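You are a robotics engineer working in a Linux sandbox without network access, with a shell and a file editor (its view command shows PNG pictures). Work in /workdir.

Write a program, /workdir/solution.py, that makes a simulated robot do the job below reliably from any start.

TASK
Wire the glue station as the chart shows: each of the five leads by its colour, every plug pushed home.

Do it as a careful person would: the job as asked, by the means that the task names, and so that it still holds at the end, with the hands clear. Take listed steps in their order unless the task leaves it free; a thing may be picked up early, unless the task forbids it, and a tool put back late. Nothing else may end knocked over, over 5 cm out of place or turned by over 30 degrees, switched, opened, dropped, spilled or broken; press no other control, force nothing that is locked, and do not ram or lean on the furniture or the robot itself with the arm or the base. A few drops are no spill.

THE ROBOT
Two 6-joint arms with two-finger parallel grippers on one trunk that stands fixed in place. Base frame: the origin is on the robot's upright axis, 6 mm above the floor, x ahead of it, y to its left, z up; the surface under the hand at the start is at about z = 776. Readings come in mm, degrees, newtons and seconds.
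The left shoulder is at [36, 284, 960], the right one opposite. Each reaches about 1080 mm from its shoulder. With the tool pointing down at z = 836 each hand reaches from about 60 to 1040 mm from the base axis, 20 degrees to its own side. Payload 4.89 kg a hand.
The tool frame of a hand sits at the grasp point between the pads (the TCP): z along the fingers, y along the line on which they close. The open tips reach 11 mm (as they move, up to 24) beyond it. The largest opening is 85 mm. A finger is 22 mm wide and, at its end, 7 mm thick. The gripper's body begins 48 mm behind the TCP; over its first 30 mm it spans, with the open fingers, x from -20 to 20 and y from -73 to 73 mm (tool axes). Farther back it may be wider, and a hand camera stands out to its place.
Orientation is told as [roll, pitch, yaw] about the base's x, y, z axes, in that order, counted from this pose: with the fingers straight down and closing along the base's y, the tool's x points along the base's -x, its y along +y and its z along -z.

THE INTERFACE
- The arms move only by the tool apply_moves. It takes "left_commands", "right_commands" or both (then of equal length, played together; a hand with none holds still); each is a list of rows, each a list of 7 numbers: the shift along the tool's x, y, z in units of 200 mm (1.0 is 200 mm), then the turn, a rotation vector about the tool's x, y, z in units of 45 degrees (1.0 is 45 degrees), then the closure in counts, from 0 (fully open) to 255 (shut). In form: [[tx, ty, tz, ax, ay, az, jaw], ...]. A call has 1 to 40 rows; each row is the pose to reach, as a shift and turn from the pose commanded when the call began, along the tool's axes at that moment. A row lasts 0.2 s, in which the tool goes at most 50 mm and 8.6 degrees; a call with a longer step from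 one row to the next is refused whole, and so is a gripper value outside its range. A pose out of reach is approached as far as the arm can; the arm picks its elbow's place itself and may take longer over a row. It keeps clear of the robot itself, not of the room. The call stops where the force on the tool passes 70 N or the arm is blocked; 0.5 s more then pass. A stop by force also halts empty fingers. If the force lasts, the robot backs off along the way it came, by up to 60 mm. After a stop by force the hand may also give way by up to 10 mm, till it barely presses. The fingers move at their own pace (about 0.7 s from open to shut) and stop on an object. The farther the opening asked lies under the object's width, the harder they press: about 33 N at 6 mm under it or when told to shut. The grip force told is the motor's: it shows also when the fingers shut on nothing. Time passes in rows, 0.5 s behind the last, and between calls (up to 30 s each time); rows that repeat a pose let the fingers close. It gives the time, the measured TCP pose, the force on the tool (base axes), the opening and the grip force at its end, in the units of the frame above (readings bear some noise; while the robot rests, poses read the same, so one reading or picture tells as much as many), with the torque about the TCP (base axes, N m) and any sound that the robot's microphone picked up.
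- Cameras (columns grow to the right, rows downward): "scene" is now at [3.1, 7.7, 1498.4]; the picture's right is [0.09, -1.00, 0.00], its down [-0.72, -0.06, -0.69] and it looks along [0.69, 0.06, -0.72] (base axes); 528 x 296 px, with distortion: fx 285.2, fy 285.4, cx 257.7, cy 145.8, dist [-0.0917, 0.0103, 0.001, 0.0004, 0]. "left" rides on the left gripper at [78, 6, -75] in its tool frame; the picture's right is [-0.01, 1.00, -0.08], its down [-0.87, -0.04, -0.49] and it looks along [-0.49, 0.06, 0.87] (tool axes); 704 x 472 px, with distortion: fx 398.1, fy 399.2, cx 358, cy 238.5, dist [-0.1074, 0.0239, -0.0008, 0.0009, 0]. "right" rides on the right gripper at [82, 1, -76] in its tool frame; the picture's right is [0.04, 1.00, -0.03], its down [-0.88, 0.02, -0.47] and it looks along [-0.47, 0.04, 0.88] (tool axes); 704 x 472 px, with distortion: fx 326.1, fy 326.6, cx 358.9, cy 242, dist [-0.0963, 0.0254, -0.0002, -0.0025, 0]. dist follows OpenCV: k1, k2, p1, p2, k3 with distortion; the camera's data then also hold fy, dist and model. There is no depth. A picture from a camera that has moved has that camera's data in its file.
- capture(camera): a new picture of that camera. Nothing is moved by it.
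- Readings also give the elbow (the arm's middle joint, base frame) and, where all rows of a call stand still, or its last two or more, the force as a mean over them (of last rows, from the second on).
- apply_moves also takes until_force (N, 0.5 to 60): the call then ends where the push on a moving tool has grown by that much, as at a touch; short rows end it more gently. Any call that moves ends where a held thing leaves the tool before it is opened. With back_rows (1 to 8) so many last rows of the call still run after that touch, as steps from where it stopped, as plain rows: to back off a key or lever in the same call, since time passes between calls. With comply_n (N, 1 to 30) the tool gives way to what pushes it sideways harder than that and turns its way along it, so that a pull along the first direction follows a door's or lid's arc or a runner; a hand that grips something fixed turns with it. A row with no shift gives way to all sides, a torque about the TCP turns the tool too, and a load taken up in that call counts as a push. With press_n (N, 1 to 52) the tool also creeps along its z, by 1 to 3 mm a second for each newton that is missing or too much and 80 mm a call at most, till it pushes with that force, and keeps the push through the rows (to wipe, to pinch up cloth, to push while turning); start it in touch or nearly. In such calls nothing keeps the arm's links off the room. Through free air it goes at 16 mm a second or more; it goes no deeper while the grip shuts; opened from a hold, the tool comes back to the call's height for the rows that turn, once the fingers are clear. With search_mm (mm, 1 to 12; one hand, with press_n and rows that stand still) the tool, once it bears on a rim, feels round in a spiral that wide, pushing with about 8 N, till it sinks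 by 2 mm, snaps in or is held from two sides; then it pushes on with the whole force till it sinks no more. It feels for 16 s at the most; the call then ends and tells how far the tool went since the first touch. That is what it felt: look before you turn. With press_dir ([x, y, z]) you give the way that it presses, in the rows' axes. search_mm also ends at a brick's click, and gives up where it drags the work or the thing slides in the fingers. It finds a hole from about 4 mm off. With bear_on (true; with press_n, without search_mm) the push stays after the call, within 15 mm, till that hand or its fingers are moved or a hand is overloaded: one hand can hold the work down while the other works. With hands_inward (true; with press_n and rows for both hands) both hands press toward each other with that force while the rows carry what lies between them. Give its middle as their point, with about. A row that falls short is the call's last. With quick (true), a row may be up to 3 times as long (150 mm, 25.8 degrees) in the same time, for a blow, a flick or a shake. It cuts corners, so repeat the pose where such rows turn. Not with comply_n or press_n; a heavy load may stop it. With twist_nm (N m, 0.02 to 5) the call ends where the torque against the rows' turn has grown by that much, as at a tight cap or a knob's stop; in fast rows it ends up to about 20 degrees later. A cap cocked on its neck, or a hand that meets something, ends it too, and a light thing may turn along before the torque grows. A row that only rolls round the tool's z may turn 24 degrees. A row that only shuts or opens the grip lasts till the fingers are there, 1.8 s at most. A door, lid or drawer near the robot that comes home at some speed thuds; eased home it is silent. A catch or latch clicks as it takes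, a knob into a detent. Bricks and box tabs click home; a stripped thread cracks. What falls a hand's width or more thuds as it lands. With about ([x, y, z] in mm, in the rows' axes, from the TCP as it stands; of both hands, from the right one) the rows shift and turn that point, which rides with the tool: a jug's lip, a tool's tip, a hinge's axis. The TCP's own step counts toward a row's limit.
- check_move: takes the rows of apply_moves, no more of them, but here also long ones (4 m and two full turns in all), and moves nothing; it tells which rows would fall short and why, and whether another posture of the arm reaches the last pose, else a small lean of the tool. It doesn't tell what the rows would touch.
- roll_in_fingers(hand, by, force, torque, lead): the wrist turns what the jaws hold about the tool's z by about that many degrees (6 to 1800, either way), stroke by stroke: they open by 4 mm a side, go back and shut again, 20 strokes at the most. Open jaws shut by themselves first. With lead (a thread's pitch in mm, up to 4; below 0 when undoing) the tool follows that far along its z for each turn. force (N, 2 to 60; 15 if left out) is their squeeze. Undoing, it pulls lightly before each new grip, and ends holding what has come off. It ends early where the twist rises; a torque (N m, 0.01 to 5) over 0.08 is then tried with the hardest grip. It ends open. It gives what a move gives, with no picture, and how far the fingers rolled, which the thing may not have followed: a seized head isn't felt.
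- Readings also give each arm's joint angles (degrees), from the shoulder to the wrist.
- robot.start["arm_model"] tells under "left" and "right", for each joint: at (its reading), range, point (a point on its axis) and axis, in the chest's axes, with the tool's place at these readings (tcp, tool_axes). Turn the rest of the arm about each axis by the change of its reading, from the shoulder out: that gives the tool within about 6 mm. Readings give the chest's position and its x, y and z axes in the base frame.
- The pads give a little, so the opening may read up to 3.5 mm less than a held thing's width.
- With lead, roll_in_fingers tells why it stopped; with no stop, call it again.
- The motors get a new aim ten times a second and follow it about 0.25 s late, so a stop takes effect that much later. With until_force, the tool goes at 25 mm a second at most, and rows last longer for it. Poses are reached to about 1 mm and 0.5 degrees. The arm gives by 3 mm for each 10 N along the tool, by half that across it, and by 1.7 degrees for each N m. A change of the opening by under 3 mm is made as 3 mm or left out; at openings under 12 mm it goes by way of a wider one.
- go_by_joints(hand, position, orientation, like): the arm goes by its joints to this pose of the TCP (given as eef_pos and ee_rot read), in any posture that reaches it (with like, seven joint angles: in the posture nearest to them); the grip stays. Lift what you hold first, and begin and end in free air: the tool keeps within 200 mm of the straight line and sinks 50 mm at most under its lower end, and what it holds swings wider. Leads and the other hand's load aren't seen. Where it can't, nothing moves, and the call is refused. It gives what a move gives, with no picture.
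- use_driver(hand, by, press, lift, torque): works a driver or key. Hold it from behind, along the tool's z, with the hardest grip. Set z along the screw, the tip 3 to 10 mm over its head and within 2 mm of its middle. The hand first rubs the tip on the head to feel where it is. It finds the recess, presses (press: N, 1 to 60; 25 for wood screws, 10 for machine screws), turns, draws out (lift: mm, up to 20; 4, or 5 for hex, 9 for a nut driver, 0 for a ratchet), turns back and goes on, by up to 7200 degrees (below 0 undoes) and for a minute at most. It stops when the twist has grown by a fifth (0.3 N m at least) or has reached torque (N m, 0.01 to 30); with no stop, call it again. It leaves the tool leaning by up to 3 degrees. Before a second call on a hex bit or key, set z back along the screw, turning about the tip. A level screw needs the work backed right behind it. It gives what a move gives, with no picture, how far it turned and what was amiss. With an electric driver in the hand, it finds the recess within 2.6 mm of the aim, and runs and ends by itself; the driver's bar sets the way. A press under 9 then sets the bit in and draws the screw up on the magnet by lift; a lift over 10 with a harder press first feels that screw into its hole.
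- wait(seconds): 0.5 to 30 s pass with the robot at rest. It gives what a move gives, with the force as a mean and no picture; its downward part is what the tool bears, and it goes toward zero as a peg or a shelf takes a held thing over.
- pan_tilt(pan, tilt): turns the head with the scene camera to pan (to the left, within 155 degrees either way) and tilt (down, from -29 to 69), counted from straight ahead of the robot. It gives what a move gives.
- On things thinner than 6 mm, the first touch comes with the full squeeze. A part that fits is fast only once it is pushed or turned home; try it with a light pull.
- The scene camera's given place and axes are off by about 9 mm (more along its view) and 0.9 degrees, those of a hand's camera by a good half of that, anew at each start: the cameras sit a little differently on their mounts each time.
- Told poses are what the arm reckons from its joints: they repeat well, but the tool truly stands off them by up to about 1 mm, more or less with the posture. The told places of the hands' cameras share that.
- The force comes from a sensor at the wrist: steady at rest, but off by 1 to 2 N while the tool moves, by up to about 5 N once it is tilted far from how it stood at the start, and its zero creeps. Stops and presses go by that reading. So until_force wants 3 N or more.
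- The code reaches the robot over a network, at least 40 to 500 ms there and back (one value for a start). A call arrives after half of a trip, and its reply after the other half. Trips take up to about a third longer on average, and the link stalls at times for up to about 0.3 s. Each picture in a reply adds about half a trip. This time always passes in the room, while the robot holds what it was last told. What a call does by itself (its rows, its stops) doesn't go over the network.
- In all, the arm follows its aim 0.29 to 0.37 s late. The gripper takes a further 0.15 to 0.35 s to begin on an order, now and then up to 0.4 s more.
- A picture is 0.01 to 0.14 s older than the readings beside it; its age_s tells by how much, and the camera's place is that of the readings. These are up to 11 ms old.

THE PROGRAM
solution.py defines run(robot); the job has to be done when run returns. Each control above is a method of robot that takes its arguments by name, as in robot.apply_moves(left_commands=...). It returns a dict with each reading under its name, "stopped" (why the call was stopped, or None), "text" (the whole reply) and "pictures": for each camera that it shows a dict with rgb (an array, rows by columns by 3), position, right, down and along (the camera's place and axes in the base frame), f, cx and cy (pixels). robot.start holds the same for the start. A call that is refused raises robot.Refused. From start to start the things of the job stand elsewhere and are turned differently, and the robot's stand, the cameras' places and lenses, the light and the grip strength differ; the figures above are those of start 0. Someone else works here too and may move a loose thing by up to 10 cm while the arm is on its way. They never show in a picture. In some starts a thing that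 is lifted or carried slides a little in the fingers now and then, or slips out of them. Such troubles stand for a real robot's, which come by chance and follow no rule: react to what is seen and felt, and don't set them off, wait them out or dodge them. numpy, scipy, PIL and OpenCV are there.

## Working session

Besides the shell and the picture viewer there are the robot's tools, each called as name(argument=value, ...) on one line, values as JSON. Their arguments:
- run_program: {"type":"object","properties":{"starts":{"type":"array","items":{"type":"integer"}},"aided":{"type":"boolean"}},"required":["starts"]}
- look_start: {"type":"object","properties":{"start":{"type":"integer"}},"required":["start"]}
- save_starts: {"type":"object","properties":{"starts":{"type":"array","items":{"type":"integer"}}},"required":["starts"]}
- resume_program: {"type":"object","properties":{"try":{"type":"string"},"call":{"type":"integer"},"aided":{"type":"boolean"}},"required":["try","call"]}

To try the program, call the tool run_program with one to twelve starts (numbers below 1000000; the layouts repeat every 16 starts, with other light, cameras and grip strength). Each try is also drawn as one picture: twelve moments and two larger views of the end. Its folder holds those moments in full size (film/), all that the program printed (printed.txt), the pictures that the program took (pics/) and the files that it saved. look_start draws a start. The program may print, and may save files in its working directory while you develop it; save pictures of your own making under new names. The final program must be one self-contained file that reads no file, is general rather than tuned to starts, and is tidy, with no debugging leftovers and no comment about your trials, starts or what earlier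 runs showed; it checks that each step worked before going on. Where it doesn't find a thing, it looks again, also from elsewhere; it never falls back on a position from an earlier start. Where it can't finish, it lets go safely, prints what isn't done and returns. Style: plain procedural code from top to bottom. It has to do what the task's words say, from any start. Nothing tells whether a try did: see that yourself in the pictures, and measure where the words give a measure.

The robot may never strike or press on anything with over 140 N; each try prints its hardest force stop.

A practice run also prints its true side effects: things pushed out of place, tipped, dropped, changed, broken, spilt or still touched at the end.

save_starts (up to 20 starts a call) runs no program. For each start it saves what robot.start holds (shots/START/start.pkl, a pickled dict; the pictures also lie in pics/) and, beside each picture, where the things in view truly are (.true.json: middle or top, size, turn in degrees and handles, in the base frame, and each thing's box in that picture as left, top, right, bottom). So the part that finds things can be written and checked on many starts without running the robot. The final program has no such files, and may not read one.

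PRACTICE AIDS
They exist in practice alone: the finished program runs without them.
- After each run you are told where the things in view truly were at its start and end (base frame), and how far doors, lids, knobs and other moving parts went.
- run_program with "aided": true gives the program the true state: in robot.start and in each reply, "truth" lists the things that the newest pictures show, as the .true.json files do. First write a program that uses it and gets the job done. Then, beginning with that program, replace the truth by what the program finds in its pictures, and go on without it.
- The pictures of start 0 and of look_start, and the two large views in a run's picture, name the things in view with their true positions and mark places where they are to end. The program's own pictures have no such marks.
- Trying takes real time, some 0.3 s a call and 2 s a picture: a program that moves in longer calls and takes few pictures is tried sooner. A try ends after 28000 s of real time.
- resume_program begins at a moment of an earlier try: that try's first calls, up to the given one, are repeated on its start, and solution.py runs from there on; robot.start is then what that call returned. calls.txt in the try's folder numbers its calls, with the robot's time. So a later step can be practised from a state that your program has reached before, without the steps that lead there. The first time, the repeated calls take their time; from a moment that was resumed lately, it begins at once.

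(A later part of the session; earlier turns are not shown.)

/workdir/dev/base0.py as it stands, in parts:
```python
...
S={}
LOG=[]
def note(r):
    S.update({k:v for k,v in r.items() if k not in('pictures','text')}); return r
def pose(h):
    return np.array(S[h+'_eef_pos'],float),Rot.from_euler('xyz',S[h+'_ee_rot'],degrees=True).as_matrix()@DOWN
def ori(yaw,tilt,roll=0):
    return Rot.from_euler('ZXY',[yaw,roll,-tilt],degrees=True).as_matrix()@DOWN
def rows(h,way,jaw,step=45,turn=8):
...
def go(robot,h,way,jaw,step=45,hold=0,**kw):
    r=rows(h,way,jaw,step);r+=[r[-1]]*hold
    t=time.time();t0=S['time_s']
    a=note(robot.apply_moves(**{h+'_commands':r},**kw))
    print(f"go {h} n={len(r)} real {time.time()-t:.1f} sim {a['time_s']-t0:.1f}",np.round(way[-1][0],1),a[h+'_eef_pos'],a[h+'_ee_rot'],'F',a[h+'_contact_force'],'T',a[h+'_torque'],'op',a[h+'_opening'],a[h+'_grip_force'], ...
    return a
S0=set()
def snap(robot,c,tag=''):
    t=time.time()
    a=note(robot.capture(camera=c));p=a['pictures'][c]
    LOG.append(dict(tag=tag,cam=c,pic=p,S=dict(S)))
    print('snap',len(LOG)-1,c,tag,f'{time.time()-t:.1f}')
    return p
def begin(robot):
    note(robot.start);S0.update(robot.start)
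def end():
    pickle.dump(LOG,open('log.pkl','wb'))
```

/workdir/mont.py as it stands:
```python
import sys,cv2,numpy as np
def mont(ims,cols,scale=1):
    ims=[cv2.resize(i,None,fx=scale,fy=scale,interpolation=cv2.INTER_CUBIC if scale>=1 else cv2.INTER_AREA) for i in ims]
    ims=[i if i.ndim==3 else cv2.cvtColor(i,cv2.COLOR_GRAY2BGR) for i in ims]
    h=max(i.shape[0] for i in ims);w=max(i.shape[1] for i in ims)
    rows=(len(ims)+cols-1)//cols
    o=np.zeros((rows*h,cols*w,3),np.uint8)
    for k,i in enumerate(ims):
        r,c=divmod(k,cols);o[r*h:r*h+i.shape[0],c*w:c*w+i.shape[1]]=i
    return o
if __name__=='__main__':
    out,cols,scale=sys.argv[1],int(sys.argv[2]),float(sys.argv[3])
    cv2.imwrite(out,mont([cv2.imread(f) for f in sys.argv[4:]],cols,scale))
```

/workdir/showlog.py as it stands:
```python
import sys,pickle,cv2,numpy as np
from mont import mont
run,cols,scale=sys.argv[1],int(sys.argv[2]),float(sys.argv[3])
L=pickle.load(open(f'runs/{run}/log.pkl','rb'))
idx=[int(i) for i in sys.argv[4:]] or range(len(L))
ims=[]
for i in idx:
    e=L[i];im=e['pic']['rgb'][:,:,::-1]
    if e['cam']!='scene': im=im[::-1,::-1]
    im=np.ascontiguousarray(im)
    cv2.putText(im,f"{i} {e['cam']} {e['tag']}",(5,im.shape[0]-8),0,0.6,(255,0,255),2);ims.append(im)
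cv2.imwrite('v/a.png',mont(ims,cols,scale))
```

View /workdir/v/a.png

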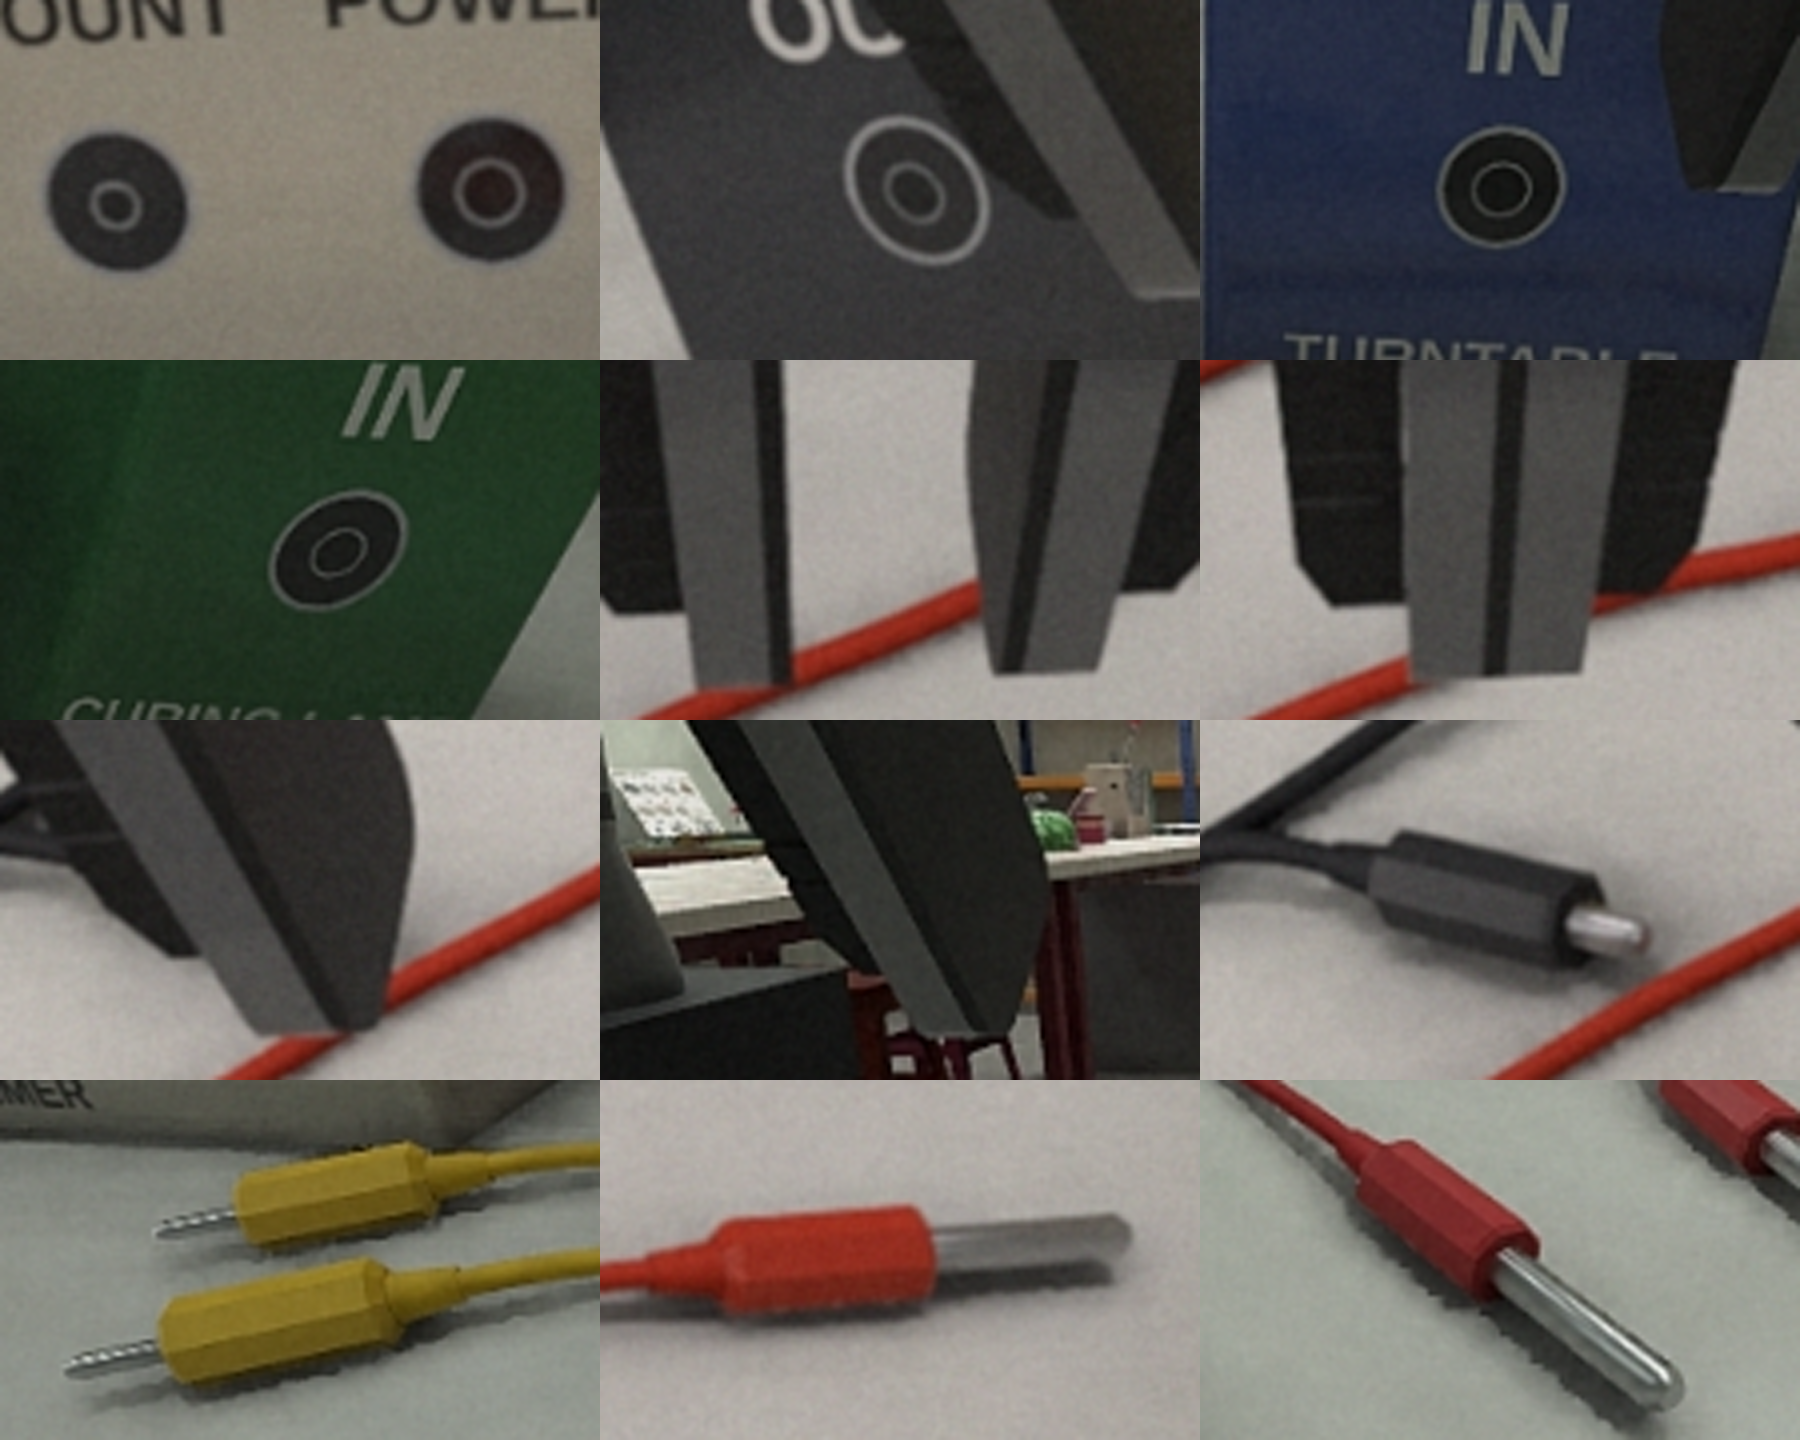

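```bash
cd /workdir; cat >> dev/base0.py <<'E'
def go2(robot,wl,wr,jaw):
    a=rows('left',wl,jaw);b=rows('right',wr,jaw);n=max(len(a),len(b))+1
    a+=[a[-1]]*(n-len(a));b+=[b[-1]]*(n-len(b))
    r=note(robot.apply_moves(left_commands=a,right_commands=b));print(r['stopped'],r['left_eef_pos'],r['right_eef_pos'],r['left_joint angles'])
E
cat dev/base0.py - > solution.py <<'E'
def run(robot):
    begin(robot)
    try:
        go2(robot,[((400,300,1130),ori(-25,10))],[((400,-300,1130),ori(25,10))],0)
        for c in('scene','left','right'): snap(robot,c)
        go2(robot,[((560,200,1100),ori(0,0))],[((560,-200,1100),ori(0,0))],250)
        for c in('left','right'): snap(robot,c)
    finally:
        end()
E
```

```text
(no output)
```

run_program(starts=[0,2,3,4,5,10], aided=true)

```text
start 0: the program ran to its end; ended at 5 s after 7 calls; force stops 0; side effects: none; picture: runs/003_start0/film.png
truly, at the start (base frame, mm): black lead middle [601.0, 361.0, 779.0]; black plug middle [627.0, 226.0, 783.0], turned -30.0 degrees; black plug middle [694.0, 217.0, 782.0], turned 70.0 degrees; yellow lead middle [779.0, -284.0, 779.0]; yellow plug middle [750.0, -138.0, 782.0], turned 44.0 degrees; yellow plug middle [787.0, -118.0, 782.0], turned 26.0 degrees; red lead middle [604.0, 164.0, 779.0]; red plug middle [638.0, -11.0, 782.0], turned 7.0 degrees; red plug middle [700.0, 28.0, 782.0], turned -19.0 degrees; blue lead middle [615.0, -285.0, 779.0]; blue plug middle [610.0, -107.0, 782.0], turned -156.0 degrees; blue plug middle [644.0, -133.0, 782.0], turned -60.0 degrees; green lead middle [520.0, -127.0, 779.0]; green plug middle [498.0, 34.0, 782.0], turned 152.0 degrees; green plug middle [537.0, 24.0, 782.0], turned -32.0 degrees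; bench cleaner bottle trigger middle [1002.0, -412.0, 966.0], turned to -0.0 degrees (shut 0.0, open 20.0)
truly, at the end (base frame, mm): black lead middle [601.0, 361.0, 779.0]; black plug middle [627.0, 226.0, 783.0], turned -30.0 degrees; black plug middle [694.0, 217.0, 782.0], turned 70.0 degrees; yellow lead middle [779.0, -284.0, 779.0]; yellow plug middle [750.0, -138.0, 782.0], turned 44.0 degrees; yellow plug middle [787.0, -118.0, 782.0], turned 26.0 degrees; red lead middle [604.0, 164.0, 779.0]; red plug middle [638.0, -11.0, 782.0], turned 7.0 degrees; red plug middle [700.0, 28.0, 782.0], turned -19.0 degrees; blue lead middle [615.0, -285.0, 779.0]; blue plug middle [610.0, -107.0, 782.0], turned -156.0 degrees; blue plug middle [644.0, -133.0, 782.0], turned -60.0 degrees; green lead middle [520.0, -127.0, 779.0]; green plug middle [498.0, 34.0, 782.0], turned 152.0 degrees; green plug middle [537.0, 24.0, 782.0], turned -32.0 degrees
truly, parts that move: bench cleaner bottle trigger turns from 0 (shut) to 20 (open) degrees: -0 at the start, -0 to -0 on the way, -0 at the end
None [400.0, 300.3, 1129.6] [399.5, -299.8, 1130.5] [-6.1, -28.2, 0.0, 115.4, 95.7, 84.9, -30.8]
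snap 0 scene  0.5
snap 1 left  0.6
snap 2 right  0.8
None [560.1, 201.5, 1101.1] [560.7, -200.5, 1099.4] [9.3, 5.1, 0.0, 90.9, 96.2, 89.8, 9.2]
snap 3 left  0.7
snap 4 right  0.6

start 2: the program ran to its end; ended at 5 s after 7 calls; force stops 0; side effects: none; picture: runs/003_start2/film.png
truly, at the start (base frame, mm): black lead middle [579.0, 205.0, 706.0]; black plug middle [547.0, 73.0, 710.0], turned -126.0 degrees; black plug middle [659.0, 67.0, 710.0], turned -154.0 degrees; yellow lead middle [748.0, -393.0, 707.0]; yellow plug middle [727.0, -258.0, 710.0], turned 52.0 degrees; yellow plug middle [761.0, -241.0, 710.0], turned 26.0 degrees; red lead middle [721.0, 14.0, 706.0]; red plug middle [709.0, -141.0, 710.0], turned 15.0 degrees; red plug middle [769.0, -137.0, 710.0], turned -42.0 degrees; blue lead middle [692.0, -299.0, 706.0]; blue plug middle [639.0, -149.0, 710.0], turned -96.0 degrees; blue plug middle [676.0, -140.0, 710.0], turned -66.0 degrees; green lead middle [483.0, -480.0, 706.0]; green plug middle [470.0, -335.0, 710.0], turned -48.0 degrees; green plug middle [553.0, -346.0, 710.0], turned 14.0 degrees
truly, at the end (base frame, mm): black lead middle [579.0, 205.0, 706.0]; black plug middle [547.0, 73.0, 710.0], turned -126.0 degrees; black plug middle [659.0, 67.0, 710.0], turned -154.0 degrees; yellow lead middle [748.0, -393.0, 707.0]; yellow plug middle [727.0, -258.0, 710.0], turned 52.0 degrees; yellow plug middle [761.0, -241.0, 710.0], turned 26.0 degrees; red lead middle [721.0, 14.0, 706.0]; red plug middle [709.0, -141.0, 710.0], turned 15.0 degrees; red plug middle [769.0, -137.0, 710.0], turned -42.0 degrees; blue lead middle [692.0, -299.0, 706.0]; blue plug middle [639.0, -149.0, 710.0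], turned -96.0 degrees; blue plug middle [676.0, -140.0, 710.0], turned -66.0 degrees; green lead middle [483.0, -480.0, 706.0]; green plug middle [470.0, -335.0, 710.0], turned -48.0 degrees; green plug middle [553.0, -346.0, 710.0], turned 14.0 degrees
None [400.3, 300.0, 1130.2] [400.0, -300.3, 1130.2] [-6.1, -28.2, 0.0, 115.4, 95.7, 84.8, -30.8]
snap 0 scene  0.5
snap 1 left  0.6
snap 2 right  0.6
None [560.1, 200.1, 1099.6] [560.2, -199.2, 1099.6] [9.6, 5.3, 0.0, 90.8, 96.2, 90.1, 9.9]
snap 3 left  0.6
snap 4 right  0.6

start 3: the program ran to its end; ended at 5 s after 7 calls; force stops 0; side effects: none; picture: runs/003_start3/film.png
truly, at the start (base frame, mm): black lead middle [637.0, 69.0, 768.0]; black plug middle [633.0, -98.0, 770.0], turned -104.0 degrees; black plug middle [682.0, -38.0, 770.0], turned 67.0 degrees; yellow lead middle [722.0, -419.0, 768.0]; yellow plug middle [697.0, -227.0, 770.0], turned -91.0 degrees; yellow plug middle [778.0, -317.0, 770.0], turned -142.0 degrees; red lead middle [789.0, 189.0, 767.0]; red plug middle [805.0, 7.0, 770.0], turned 16.0 degrees; red plug middle [827.0, 43.0, 770.0], turned -22.0 degrees; blue lead middle [727.0, -288.0, 767.0]; blue plug middle [777.0, -151.0, 770.0], turned -163.0 degrees; blue plug middle [819.0, -147.0, 770.0], turned 6.0 degrees; green lead middle [501.0, -412.0, 750.0]; green plug middle [559.0, -281.0, 770.0], turned -61.0 degrees; green plug middle [626.0, -299.0, 770.0], turned -53.0 degrees
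truly, at the end (base frame, mm): black lead middle [637.0, 69.0, 768.0]; black plug middle [633.0, -98.0, 770.0], turned -104.0 degrees; black plug middle [682.0, -38.0, 770.0], turned 67.0 degrees; yellow lead middle [722.0, -419.0, 768.0]; yellow plug middle [697.0, -227.0, 770.0], turned -91.0 degrees; yellow plug middle [778.0, -317.0, 770.0], turned -142.0 degrees; red lead middle [789.0, 189.0, 767.0]; red plug middle [805.0, 7.0, 770.0], turned 16.0 degrees; red plug middle [827.0, 43.0, 770.0], turned -22.0 degrees; blue lead middle [727.0, -288.0, 767.0]; blue plug middle [777.0, -151.0, 770.0], turned -163.0 degrees; blue plug middle [819.0, -147.0, 770.0], turned 6.0 degrees; green lead middle [501.0, -412.0, 750.0]; green plug middle [559.0, -281.0, 770.0], turned -61.0 degrees; green plug middle [626.0, -299.0, 770.0], turned -53.0 degrees
None [399.7, 299.2, 1129.5] [399.6, -299.8, 1129.6] [-6.1, -28.2, 0.0, 115.5, 95.7, 84.8, -30.8]
snap 0 scene  0.5
snap 1 left  0.7
snap 2 right  0.7
None [560.8, 200.7, 1100.3] [560.6, -200.1, 1100.5] [9.6, 5.5, 0.0, 90.5, 96.0, 90.3, 9.7]
snap 3 left  0.7
snap 4 right  0.7

start 4: the program ran to its end; ended at 7 s after 7 calls; force stops 0; side effects: none; picture: runs/003_start4/film.png
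truly, at the start (base frame, mm): black lead middle [541.0, 352.0, 793.0]; black plug middle [592.0, 186.0, 799.0], turned -124.0 degrees; black plug middle [605.0, 246.0, 799.0], turned 164.0 degrees; yellow lead middle [827.0, -53.0, 795.0]; yellow plug middle [822.0, 83.0, 799.0], turned -146.0 degrees; yellow plug middle [858.0, 106.0, 799.0], turned 41.0 degrees; red lead middle [684.0, 346.0, 795.0]; red plug middle [755.0, 167.0, 799.0], turned 165.0 degrees; red plug middle [794.0, 234.0, 799.0], turned -10.0 degrees; blue lead middle [696.0, -180.0, 796.0]; blue plug middle [688.0, -5.0, 799.0], turned -3.0 degrees; blue plug middle [730.0, -8.0, 799.0], turned 0.0 degrees; green lead middle [643.0, -168.0, 797.0]; green plug middle [540.0, -48.0, 799.0], turned -161.0 degrees; green plug middle [578.0, -17.0, 799.0], turned 43.0 degrees
truly, at the end (base frame, mm): black lead middle [541.0, 352.0, 793.0]; black plug middle [592.0, 186.0, 799.0], turned -124.0 degrees; black plug middle [605.0, 246.0, 799.0], turned 164.0 degrees; yellow lead middle [827.0, -53.0, 795.0]; yellow plug middle [822.0, 83.0, 799.0], turned -146.0 degrees; yellow plug middle [858.0, 106.0, 799.0], turned 41.0 degrees; red lead middle [684.0, 346.0, 795.0]; red plug middle [755.0, 167.0, 799.0], turned 165.0 degrees; red plug middle [794.0, 234.0, 799.0], turned -10.0 degrees; blue lead middle [696.0, -180.0, 796.0]; blue plug middle [688.0, -5.0, 799.0], turned -3.0 degrees; blue plug middle [730.0, -8.0, 799.0], turned 0.0 degrees; green lead middle [643.0, -168.0, 797.0]; green plug middle [540.0, -48.0, 799.0], turned -161.0 degrees; green plug middle [578.0, -17.0, 799.0], turned 43.0 degrees
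None [400.5, 299.5, 1129.5] [399.8, -299.9, 1130.2] [-6.0, -28.3, 0.0, 115.6, 96.1, 84.9, -30.7]
snap 0 scene  0.7
snap 1 left  0.9
snap 2 right  0.8
None [559.8, 200.1, 1099.3] [560.1, -200.3, 1099.0] [9.5, 5.6, 0.0, 90.4, 95.5, 89.9, 9.7]
snap 3 left  0.8
snap 4 right  0.8

start 5: the program ran to its end; ended at 9 s after 7 calls; force stops 0; side effects: none; picture: runs/003_start5/film.png
truly, at the start (base frame, mm): black lead middle [619.0, 149.0, 708.0]; black plug middle [514.0, 76.0, 711.0], turned 179.0 degrees; black plug middle [566.0, -12.0, 711.0], turned 8.0 degrees; yellow lead middle [752.0, -289.0, 706.0]; yellow plug middle [736.0, -120.0, 711.0], turned -133.0 degrees; yellow plug middle [730.0, -205.0, 711.0], turned -115.0 degrees; red lead middle [700.0, 175.0, 707.0]; red plug middle [658.0, 36.0, 711.0], turned -142.0 degrees; red plug middle [779.0, 20.0, 711.0], turned -128.0 degrees; blue lead middle [646.0, -256.0, 707.0]; blue plug middle [590.0, -93.0, 711.0], turned -153.0 degrees; blue plug middle [699.0, -105.0, 711.0], turned 0.0 degrees; green lead middle [566.0, -300.0, 707.0]; green plug middle [519.0, -184.0, 711.0], turned -30.0 degrees; green plug middle [544.0, -146.0, 711.0], turned 43.0 degrees; bench cleaner bottle trigger middle [1014.0, -286.0, 878.0], turned to -0.0 degrees (shut 0.0, open 20.0)
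truly, at the end (base frame, mm): black lead middle [619.0, 149.0, 708.0]; black plug middle [514.0, 76.0, 711.0], turned 179.0 degrees; black plug middle [566.0, -12.0, 711.0], turned 8.0 degrees; yellow lead middle [752.0, -289.0, 706.0]; yellow plug middle [736.0, -120.0, 711.0], turned -133.0 degrees; yellow plug middle [730.0, -205.0, 711.0], turned -115.0 degrees; red lead middle [700.0, 175.0, 707.0]; red plug middle [658.0, 36.0, 711.0], turned -142.0 degrees; red plug middle [779.0, 20.0, 711.0], turned -128.0 degrees; blue lead middle [646.0, -256.0, 707.0]; blue plug middle [590.0, -93.0, 711.0], turned -153.0 degrees; blue plug middle [699.0, -105.0, 711.0], turned 0.0 degrees; green lead middle [566.0, -300.0, 707.0]; green plug middle [519.0, -184.0, 711.0], turned -30.0 degrees; green plug middle [544.0, -146.0, 711.0], turned 43.0 degrees
truly, parts that move: bench cleaner bottle trigger turns from 0 (shut) to 20 (open) degrees: -0 at the start, -0 to -0 on the way, -0 at the end
None [399.7, 299.6, 1129.7] [399.6, -299.9, 1130.2] [-6.1, -28.4, 0.0, 115.6, 96.1, 84.8, -31.0]
snap 0 scene  0.7
snap 1 left  1.0
snap 2 right  1.0
None [561.0, 202.3, 1100.4] [560.7, -200.2, 1099.1] [9.2, 5.5, 0.0, 90.4, 95.6, 89.8, 9.5]
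snap 3 left  0.8
snap 4 right  0.9

start 10: the program ran to its end; ended at 8 s after 7 calls; force stops 0; side effects: none; picture: runs/003_start10/film.png
truly, at the start (base frame, mm): black lead middle [669.0, 23.0, 699.0]; black plug middle [615.0, -125.0, 702.0], turned 62.0 degrees; black plug middle [683.0, -106.0, 702.0], turned -161.0 degrees; yellow lead middle [850.0, -238.0, 699.0]; yellow plug middle [763.0, -111.0, 702.0], turned 69.0 degrees; yellow plug middle [870.0, -108.0, 702.0], turned -136.0 degrees; red lead middle [811.0, 97.0, 699.0]; red plug middle [838.0, -64.0, 702.0], turned 61.0 degrees; red plug middle [873.0, -27.0, 702.0], turned -18.0 degrees; blue lead middle [750.0, -305.0, 699.0]; blue plug middle [719.0, -155.0, 702.0], turned -136.0 degrees; blue plug middle [757.0, -152.0, 702.0], turned -26.0 degrees; green lead middle [598.0, -506.0, 699.0]; green plug middle [626.0, -374.0, 702.0], turned -55.0 degrees; green plug middle [675.0, -389.0, 702.0], turned -169.0 degrees
truly, at the end (base frame, mm): black lead middle [669.0, 23.0, 699.0]; black plug middle [615.0, -125.0, 702.0], turned 62.0 degrees; black plug middle [683.0, -106.0, 702.0], turned -161.0 degrees; yellow lead middle [850.0, -238.0, 699.0]; yellow plug middle [763.0, -111.0, 702.0], turned 69.0 degrees; yellow plug middle [870.0, -108.0, 702.0], turned -136.0 degrees; red lead middle [811.0, 97.0, 699.0]; red plug middle [838.0, -64.0, 702.0], turned 61.0 degrees; red plug middle [873.0, -27.0, 702.0], turned -18.0 degrees; blue lead middle [750.0, -305.0, 699.0]; blue plug middle [719.0, -155.0, 702.0], turned -136.0 degrees; blue plug middle [757.0, -152.0, 702.0], turned -26.0 degrees; green lead middle [598.0, -506.0, 699.0]; green plug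 middle [626.0, -374.0, 702.0], turned -55.0 degrees; green plug middle [675.0, -389.0, 702.0], turned -169.0 degrees
None [399.8, 299.7, 1129.4] [400.4, -299.9, 1130.4] [-6.1, -28.2, 0.0, 115.4, 95.6, 84.8, -30.7]
snap 0 scene  0.6
snap 1 left  1.0
snap 2 right  1.1
None [560.3, 199.7, 1100.8] [559.9, -199.6, 1099.7] [9.6, 5.3, 0.0, 90.7, 96.3, 90.0, 9.8]
snap 3 left  0.8
snap 4 right  0.8
```

```bash
cd /workdir; python - <<'E'
import pickle,cv2,numpy as np
from mont import mont
ims=[]
for s in (0,2,10):
    L=pickle.load(open(f'runs/003_start{s}/log.pkl','rb'))
    ims+=[cv2.resize(L[0]['pic']['rgb'][:,:,::-1],(704,395))]+[L[i]['pic']['rgb'][::-1,::-1,::-1] for i in (1,2,4)]
cv2.imwrite('v/a.png',mont(ims,4,0.68))
E
```

```text
(no output)
```

View /workdir/v/a.png

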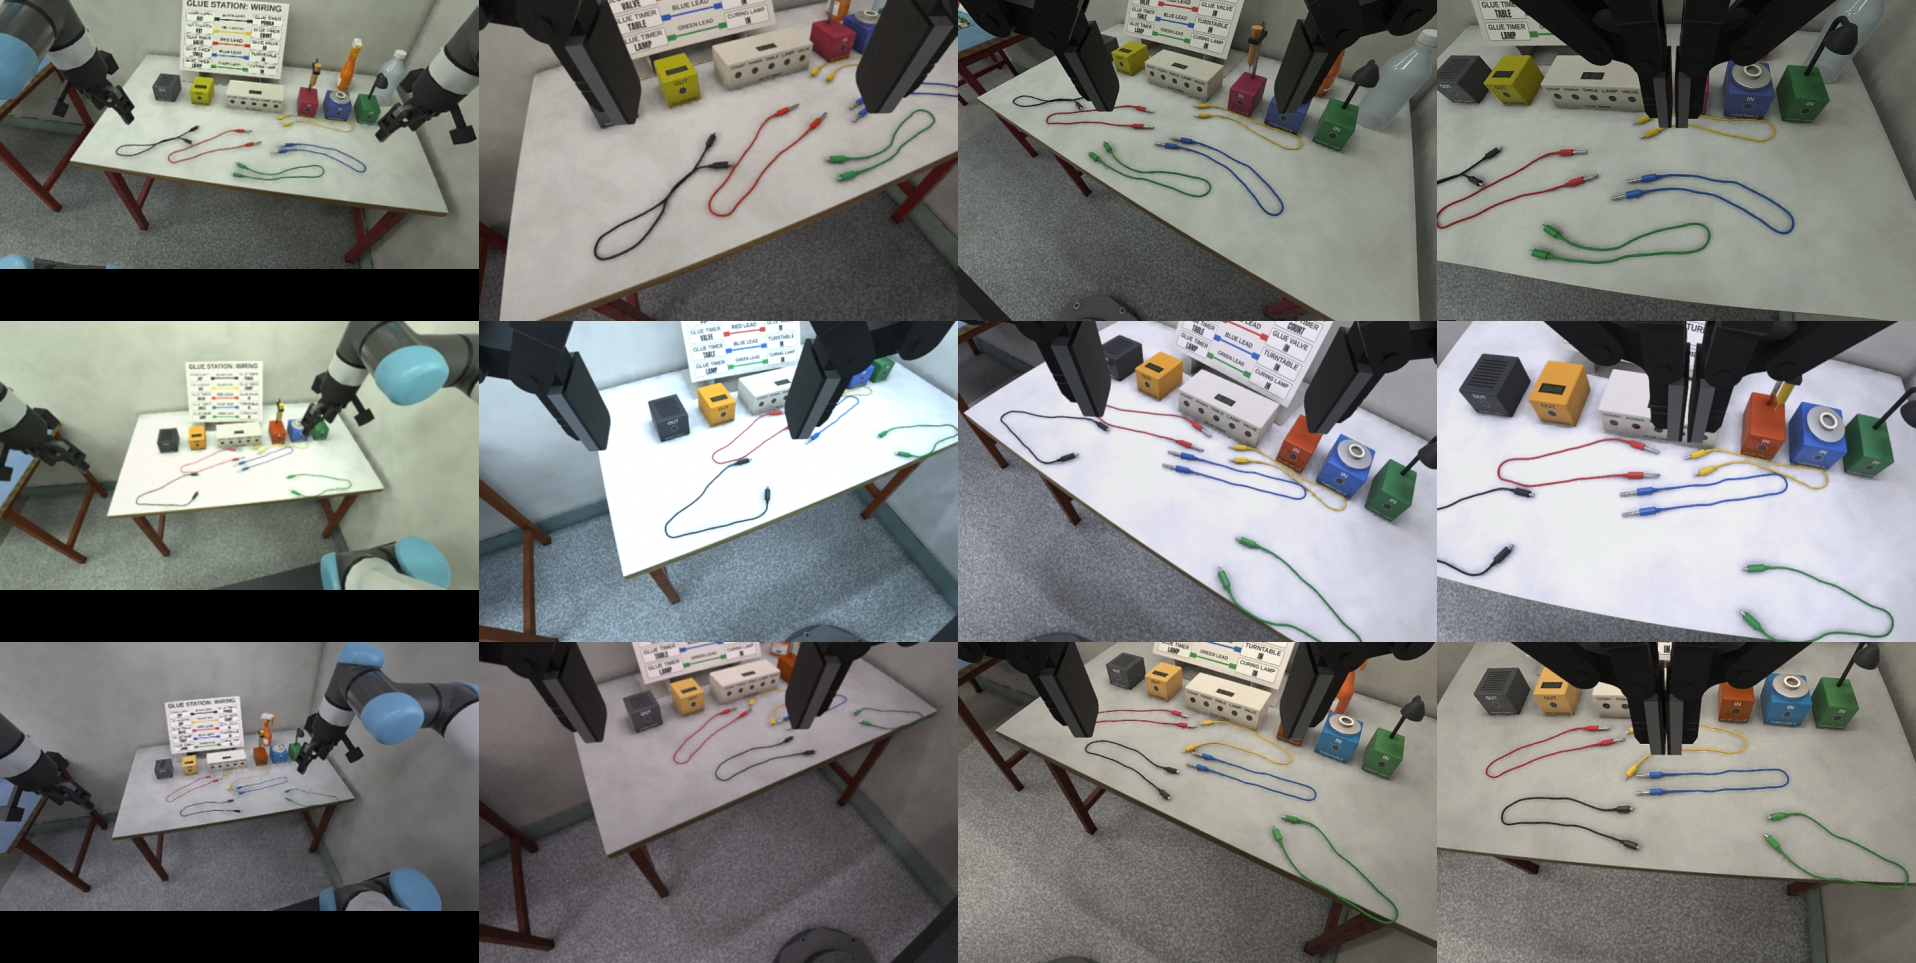

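```bash
cd /workdir; cat > dev/vis0.py <<'E'
UP=np.array([0,0,1.])
def camR(p): return np.array([p['right'],p['down'],p['along']],float).T
def project(p,P):
    q=(np.asarray(P,float)-p['position'])@camR(p)
    z=np.maximum(q[...,2],1e-3);x=q[...,0]/z;y=q[...,1]/z
    k1,k2,p1,p2,k3=p['dist'];r=np.minimum(x*x+y*y,3);g=1+k1*r+k2*r*r+k3*r**3
    return np.stack([p['f']*(x*g+2*p1*x*y+p2*(r+2*x*x))+p['cx'],p['fy']*(y*g+p1*(r+2*y*y)+2*p2*x*y)+p['cy']],-1)
def ray(p,uv):
    K=np.array([[p['f'],0,p['cx']],[0,p['fy'],p['cy']],[0,0,1]])
    n=cv2.undistortPointsIter(np.array(uv,float).reshape(-1,1,2),K,np.array(p['dist']),None,None,(3,30,1e-7)).reshape(-1,2)
    d=np.c_[n,np.ones(len(n))]@camR(p).T
    return (d/np.linalg.norm(d,axis=1,keepdims=True)).reshape(np.shape(uv)[:-1]+(3,))
def sample(im,uv):
    uv=uv.astype(np.float32);return cv2.remap(im,uv[...,0],uv[...,1],cv2.INTER_LINEAR,borderMode=cv2.BORDER_REPLICATE)
def socket(p,c,yaw,span=16):
    u=np.array([-np.sin(np.radians(yaw)),np.cos(np.radians(yaw)),0])
    g=p['rgb'].astype(np.float32).mean(2)
    a=np.arange(-span-10,span+10.1,.5);A,B=np.meshgrid(a,a)
    im=cv2.GaussianBlur(np.log(sample(g,project(p,c+A[...,None]*u+B[...,None]*UP))+10),(0,0),.8)
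    gy,gx=np.gradient(im);m=np.hypot(gx,gy)+.03;gx/=m;gy/=m
    k=np.arange(-10,10.1,.5);X,Y=np.meshgrid(k,k);D=np.hypot(X,Y)+1e-6;best=(-1,)
    for r in np.arange(6,9.1,.5):
        w=np.exp(-((D-r)/.4)**2);w/=w.sum()
        s=cv2.matchTemplate(gx,(w*X/D).astype('f4'),cv2.TM_CCORR)+cv2.matchTemplate(gy,(w*Y/D).astype('f4'),cv2.TM_CCORR)
        j,i=np.unravel_index(s.argmax(),s.shape)
        if s[j,i]>best[0]: best=(s[j,i],a[i+20],a[j+20],r)
    sc,x,y,r=best;c=c+x*u+y*UP
    th=np.linspace(0,2*np.pi,64,endpoint=False);d=np.cos(th)[:,None]*u+np.sin(th)[:,None]*UP
    for it in range(2):
        t=r+np.arange(-1.3,1.31,.1)
        pr=cv2.GaussianBlur(sample(g,project(p,c+d[:,None]*t[None,:,None])),(7,1),1.5)
        gr=np.maximum(np.gradient(pr,axis=1),0)**3;e=(gr*t).sum(1)/(gr.sum(1)+1e-9)
        M=np.c_[np.cos(th),np.sin(th),np.ones(64),np.cos(2*th),np.sin(2*th)];w=np.ones(64)
        for _ in range(5):
            s=np.linalg.lstsq(M*w[:,None],e*w,rcond=None)[0];res=e-M@s;w=1/(1+(res/.2)**2)
        c=c+s[0]*u+s[1]*UP;r=s[2]
    return c,r,sc
def tri(obs):
    A=np.zeros((3,3));b=np.zeros(3)
    for o,d in obs:
        d=d/np.linalg.norm(d);M=np.eye(3)-np.outer(d,d);A+=M;b+=M@o
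    x=np.linalg.solve(A,b)
    return x,[round(float(np.linalg.norm(np.cross(x-o,d))/np.linalg.norm(d)),2) for o,d in obs]
E
cat dev/base0.py dev/vis0.py - > /tmp/t.py <<'E'
L=pickle.load(open('runs/002_start0/log.pkl','rb'))
def f(i,x,y): 
    p=L[i]['pic'];return p['position'],ray(p,[703-x/.92,471-y/.92])
for name,o in dict(count=[(0,369,142),(1,252,134)],power=[(0,421,141),(1,338,131)],table=[(0,474,141),(1,428,129)],valve=[(0,579,140),(1,608,129)],ctr=[(1,30,146),(2,435,134)],psu=[(0,69,153),(2,132,144)]).items():
    x,_=tri([f(*k) for k in o])
    r=[socket(L[k[0]]['pic'],x,-4,8) for k in o]
    print(name,np.round(x,1),tri([(L[k[0]]['pic']['position'],c[0]-L[k[0]]['pic']['position']) for k,c in zip(o,r)]),[np.round(c[1:],2) for c in r])
def on(i,x,y,z=782.3):
    o,d=f(i,x,y);return o+d*(z-o[2])/d[2]
print(on(0,437,267),on(0,484,265),on(0,530,261));print(on(0,147,287),on(0,188,270),on(0,202,265))
E
python /tmp/t.py
```

```text
count [813.3  78.7 820.1] (array([813.28488474,  78.69353947, 820.19385367]), [0.11, 0.11]) [array([8.37, 0.88]), array([8.36, 0.89])]
power [810.7  34.9 820. ] (array([808.89182229,  35.02072355, 820.57252724]), [0.08, 0.08]) [array([8.37, 0.89]), array([8.38, 0.9 ])]
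table [802.9  -7.5 821.2] (array([803.14679127,  -7.6936443 , 821.46934789]), [0.01, 0.01]) [array([8.26, 0.88]), array([8.16, 0.9 ])]
valve [ 810.1 -103.4  816.4] (array([ 808.55046637, -102.39023724,  817.21163547]), [0.36, 0.36]) [array([8.58, 0.77]), array([8.85, 0.88])]
ctr [825.3 217.6 819.2] (array([826.16602773, 217.44734737, 819.18778248]), [0.29, 0.29]) [array([8.32, 0.87]), array([8.43, 0.89])]
psu [845.  380.6 817.6] (array([844.72922427, 380.55643985, 816.96860786]), [0.02, 0.02]) [array([8.08, 0.8 ]), array([8.7 , 0.87])]
[690.38436461  47.46893612 782.3       ] [690.32838423  18.37115097 782.3       ] [692.08503245 -11.47945642 782.3       ]
[679.08924667 227.49508239 782.3       ] [695.19519363 205.91532681 782.3       ] [700.12566384 197.87843765 782.3       ]
```

```bash
cd /workdir; python - <<'E'
s=open('dev/base0.py').read()
s=s.replace("S={}\n","S={}\nimport builtins\ndef print(*a):\n    with open('trace.txt','a') as f: builtins.print(*a,file=f)\n")
s=s.replace("if k not in S0 and k!='truth'}","if k not in S0 and k!='truth' and 'allow' not in k}").replace(",list(a.get('pictures',{}))","")
s=s.replace("    print('snap',len(LOG)-1,c,tag,f'{time.time()-t:.1f}')\n","")
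open('dev/base0.py','w').write(s)
E
cat dev/base0.py dev/vis0.py - > solution.py <<'E'
def hd(y): return np.array([np.cos(np.radians(y)),np.sin(np.radians(y)),0])
def tr(n): print([(t['centre'],t.get('tilt')) for t in S['truth'] if t['name']==n])
def run(robot):
    begin(robot)
    try:
        h='left';c0=np.array([809,35,820.5]);obs=[]
        for p,R in [((700,35,890),ori(-7,30)),((740,85,865),ori(-7,30)),((740,-10,865),ori(-7,30)),((720,110,880),ori(-40,30)),((720,-20,880),ori(25,30)),((740,35,890),ori(-7,5)),((720,35,880),ori(-7,30,20))]:
            go(robot,h,[(p,R)],0,hold=1);q=snap(robot,h,'cal')
            c,r,sc=socket(q,c0,-7,10);obs.append((q['position'],c-q['position']));print(c,r,sc)
        print(tri(obs));s,e=tri(obs[:3]);print('SOCK',s,e)
        R=ori(-53,30);d=hd(-53)
        go(robot,h,[((700,150,900),R),((700,150,815),R)],215)
        go(robot,h,[((700,150,790),R)],215,step=2,until_force=3);z=pose(h)[0][2]
        g=np.array([694,217,z+.7])-d*9
        go(robot,h,[((700,150,830),R),(g+UP*50,R)],165,hold=1);snap(robot,h,'above')
        go(robot,h,[(g+UP*15,R)],165,hold=1);snap(robot,h,'above')
        go(robot,h,[(g,R)],165,step=5,until_force=4);snap(robot,h,'down')
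        go(robot,h,[pose(h)],255);snap(robot,h,'shut');tr('black plug')
        go(robot,h,[(g+UP*60,R)],255,step=20,hold=1);snap(robot,h,'lift');tr('black plug')
        off=z+.7-782.3;print('off',off)
        R=ori(-7,30);d=hd(-7)
        t=s+UP*off-d*(33+25)
        go(robot,h,[(t+UP*30,R),(t,R)],255,step=30,hold=1);snap(robot,h,'pre');tr('black plug')
        go(robot,'right',[((640,-200,950),ori(60,30)),((730,-70,865),ori(65,30))],0,hold=1);snap(robot,'right')
        t=s+UP*off-d*(33+5)
        go(robot,h,[(t,R)],255,step=10,hold=1);snap(robot,h,'pre');tr('black plug');snap(robot,'right')
        a=go(robot,h,[(t+d*20,R)],255,step=1.5,until_force=6);snap(robot,h,'touch');tr('black plug');snap(robot,'right')
    finally:
        end()
E
```

```text
(no output)
```

run_program(starts=[0], aided=true)

```text
start 0: the program ran to its end; ended at 38 s after 36 calls; force stops 0; side effects: station black lead b is still touched; picture: runs/004_start0/film.png
truly, at the start (base frame, mm): black lead middle [601.0, 361.0, 779.0]; black plug middle [627.0, 226.0, 783.0], turned -30.0 degrees; black plug middle [694.0, 217.0, 782.0], turned 70.0 degrees; yellow lead middle [779.0, -284.0, 779.0]; yellow plug middle [750.0, -138.0, 782.0], turned 44.0 degrees; yellow plug middle [787.0, -118.0, 782.0], turned 26.0 degrees; red lead middle [604.0, 164.0, 779.0]; red plug middle [638.0, -11.0, 782.0], turned 7.0 degrees; red plug middle [700.0, 28.0, 782.0], turned -19.0 degrees; blue lead middle [615.0, -285.0, 779.0]; blue plug middle [610.0, -107.0, 782.0], turned -156.0 degrees; blue plug middle [644.0, -133.0, 782.0], turned -60.0 degrees; green lead middle [520.0, -127.0, 779.0]; green plug middle [498.0, 34.0, 782.0], turned 152.0 degrees;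 green plug middle [537.0, 24.0, 782.0], turned -32.0 degrees; bench cleaner bottle trigger middle [1002.0, -412.0, 966.0], turned to -0.0 degrees (shut 0.0, open 20.0)
truly, at the end (base frame, mm): black lead middle [690.0, 226.0, 786.0]; black plug middle [624.0, 213.0, 782.0], turned -152.0 degrees; black plug middle [802.0, 37.0, 818.0], turned -74.0 degrees; yellow lead middle [779.0, -284.0, 779.0]; yellow plug middle [750.0, -138.0, 782.0], turned 44.0 degrees; yellow plug middle [787.0, -118.0, 782.0], turned 26.0 degrees; red lead middle [604.0, 164.0, 779.0]; red plug middle [638.0, -11.0, 782.0], turned 5.0 degrees; red plug middle [700.0, 28.0, 782.0], turned -16.0 degrees; blue lead middle [615.0, -285.0, 779.0]; blue plug middle [610.0, -107.0, 782.0], turned -156.0 degrees; blue plug middle [644.0, -133.0, 782.0], turned -60.0 degrees; green lead middle [520.0, -127.0, 779.0]; green plug middle [498.0, 34.0, 782.0], turned 152.0 degrees; green plug middle [537.0, 24.0, 782.0], turned -32.0 degrees; wiring chart middle [1084.0, 106.0, 942.0], turned -94.0 degrees
truly, parts that move: bench cleaner bottle trigger turns from 0 (shut) to 20 (open) degrees: -0 at the start, -0 to -0 on the way, -0 at the end
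```

```bash
cd /workdir; grep -v '^go' runs/004_start0/trace.txt; grep '^go' runs/004_start0/trace.txt | tail -n +9| cut -c1-220; python showlog.py 004_start0 3 0.9 7 9 11 12 13 14 15 16 17
```

```text
[809.11245219  35.91584959 820.92924998] 8.334501705093544 0.88993824
[809.33092812  37.69519324 820.74988061] 8.261090980115751 0.8925608
[809.10522314  35.85697372 820.92985247] 8.374544397065643 0.8922471
[810.42582026  46.61237416 821.11311514] 8.176936518155369 0.5814448
[807.88588715  25.92627902 822.7592884 ] 8.24813111798981 0.882106
[809.20487766  36.66859465 829.51768451] 8.17820810365511 0.88597363
[809.12453093  36.01422301 819.49878766] 8.346099512249202 0.89177203
(array([824.04663867,  35.06545421, 814.71732224]), [0.51, 2.76, 3.16, 0.79, 1.57, 1.76, 1.78])
SOCK [812.73720571  36.15131358 819.3881514 ] [0.52, 0.25, 0.3]
[([627.0, 224.0, 782.0], 90), ([694.0, 216.0, 782.0], 90)]
[([627.0, 224.0, 782.0], 90), ([694.0, 217.0, 841.0], 90)]
off 21.200000000000045
[([624.0, 213.0, 782.0], 90), ([764.0, 42.0, 819.0], 90)]
[([624.0, 213.0, 782.0], 90), ([784.0, 39.0, 819.0], 90)]
[([624.0, 213.0, 782.0], 90), ([802.0, 37.0, 818.0], 90)]
go left n=13 real 1.4 sim 2.3 [700 150 790] [700.6, 150.0, 802.8] [0.0, -30.2, -53.3] F [1.2, 0.1, 0.1] T [-0.05, 0.12, -0.03] op 13.2 0.0 stopped in row 8 (left hand): the force on the tool changed by as much as was ask
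go left n=4 real 1.0 sim 1.4 [688.6 224.2 853.5] [688.3, 224.3, 854.2] [-0.1, -29.8, -52.7] F [1.9, -1.2, -0.4] T [0.16, 0.22, -0.01] op 30.0 0.2 None {}
go left n=2 real 0.7 sim 1.2 [688.6 224.2 818.5] [688.4, 223.8, 817.8] [0.2, -29.9, -52.9] F [1.4, -0.8, -0.2] T [0.11, 0.18, 0.02] op 30.0 0.1 None {}
go left n=3 real 0.8 sim 1.4 [688.6 224.2 803.5] [688.4, 223.5, 803.8] [-0.1, -30.3, -53.2] F [1.4, 0.5, -0.3] T [-0.05, 0.16, -0.07] op 30.0 0.0 None {}
go left n=1 real 1.5 sim 1.4 [688.4 223.5 803.8] [688.3, 223.6, 804.0] [-0.1, -30.3, -53.2] F [1.6, 0.3, 0.4] T [0.0, 0.23, -0.09] op 12.8 32.9 None {'left_mean force': [1.59, 0.52, 0.22], 'right_mean force': [-0.4, -0.3
go left n=4 real 2.6 sim 1.5 [688.6 224.2 863.5] [688.7, 224.5, 863.1] [0.1, -29.9, -52.8] F [1.2, 0.4, -0.9] T [-0.04, 0.14, -0.06] op 12.8 32.8 None {}
go left n=9 real 5.5 sim 2.6 [755.2  43.2 840.6] [754.8, 42.8, 840.4] [0.1, -30.0, -7.2] F [0.9, -0.2, -1.1] T [0.05, 0.05, 0.03] op 12.8 33.5 None {}
go right n=14 real 5.0 sim 3.6 [730 -70 865] [729.7, -69.7, 864.4] [0.2, -29.9, 65.1] F [0.1, -1.8, -1.2] T [0.3, 0.0, 0.07] op 85.2 0.1 None {}
go left n=4 real 2.5 sim 1.6 [775.   40.8 840.6] [774.9, 40.5, 840.6] [0.1, -30.0, -7.2] F [0.6, -0.3, -0.8] T [0.06, 0.01, 0.03] op 12.8 33.1 None {}
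go left n=14 real 6.1 sim 3.8 [794.9  38.3 840.6] [792.6, 38.4, 840.0] [0.1, -30.0, -7.2] F [-0.2, -0.5, -0.8] T [0.11, -0.02, 0.06] op 12.8 32.2 stopped in row 14 (left hand): the force on the tool changed by as much as
```

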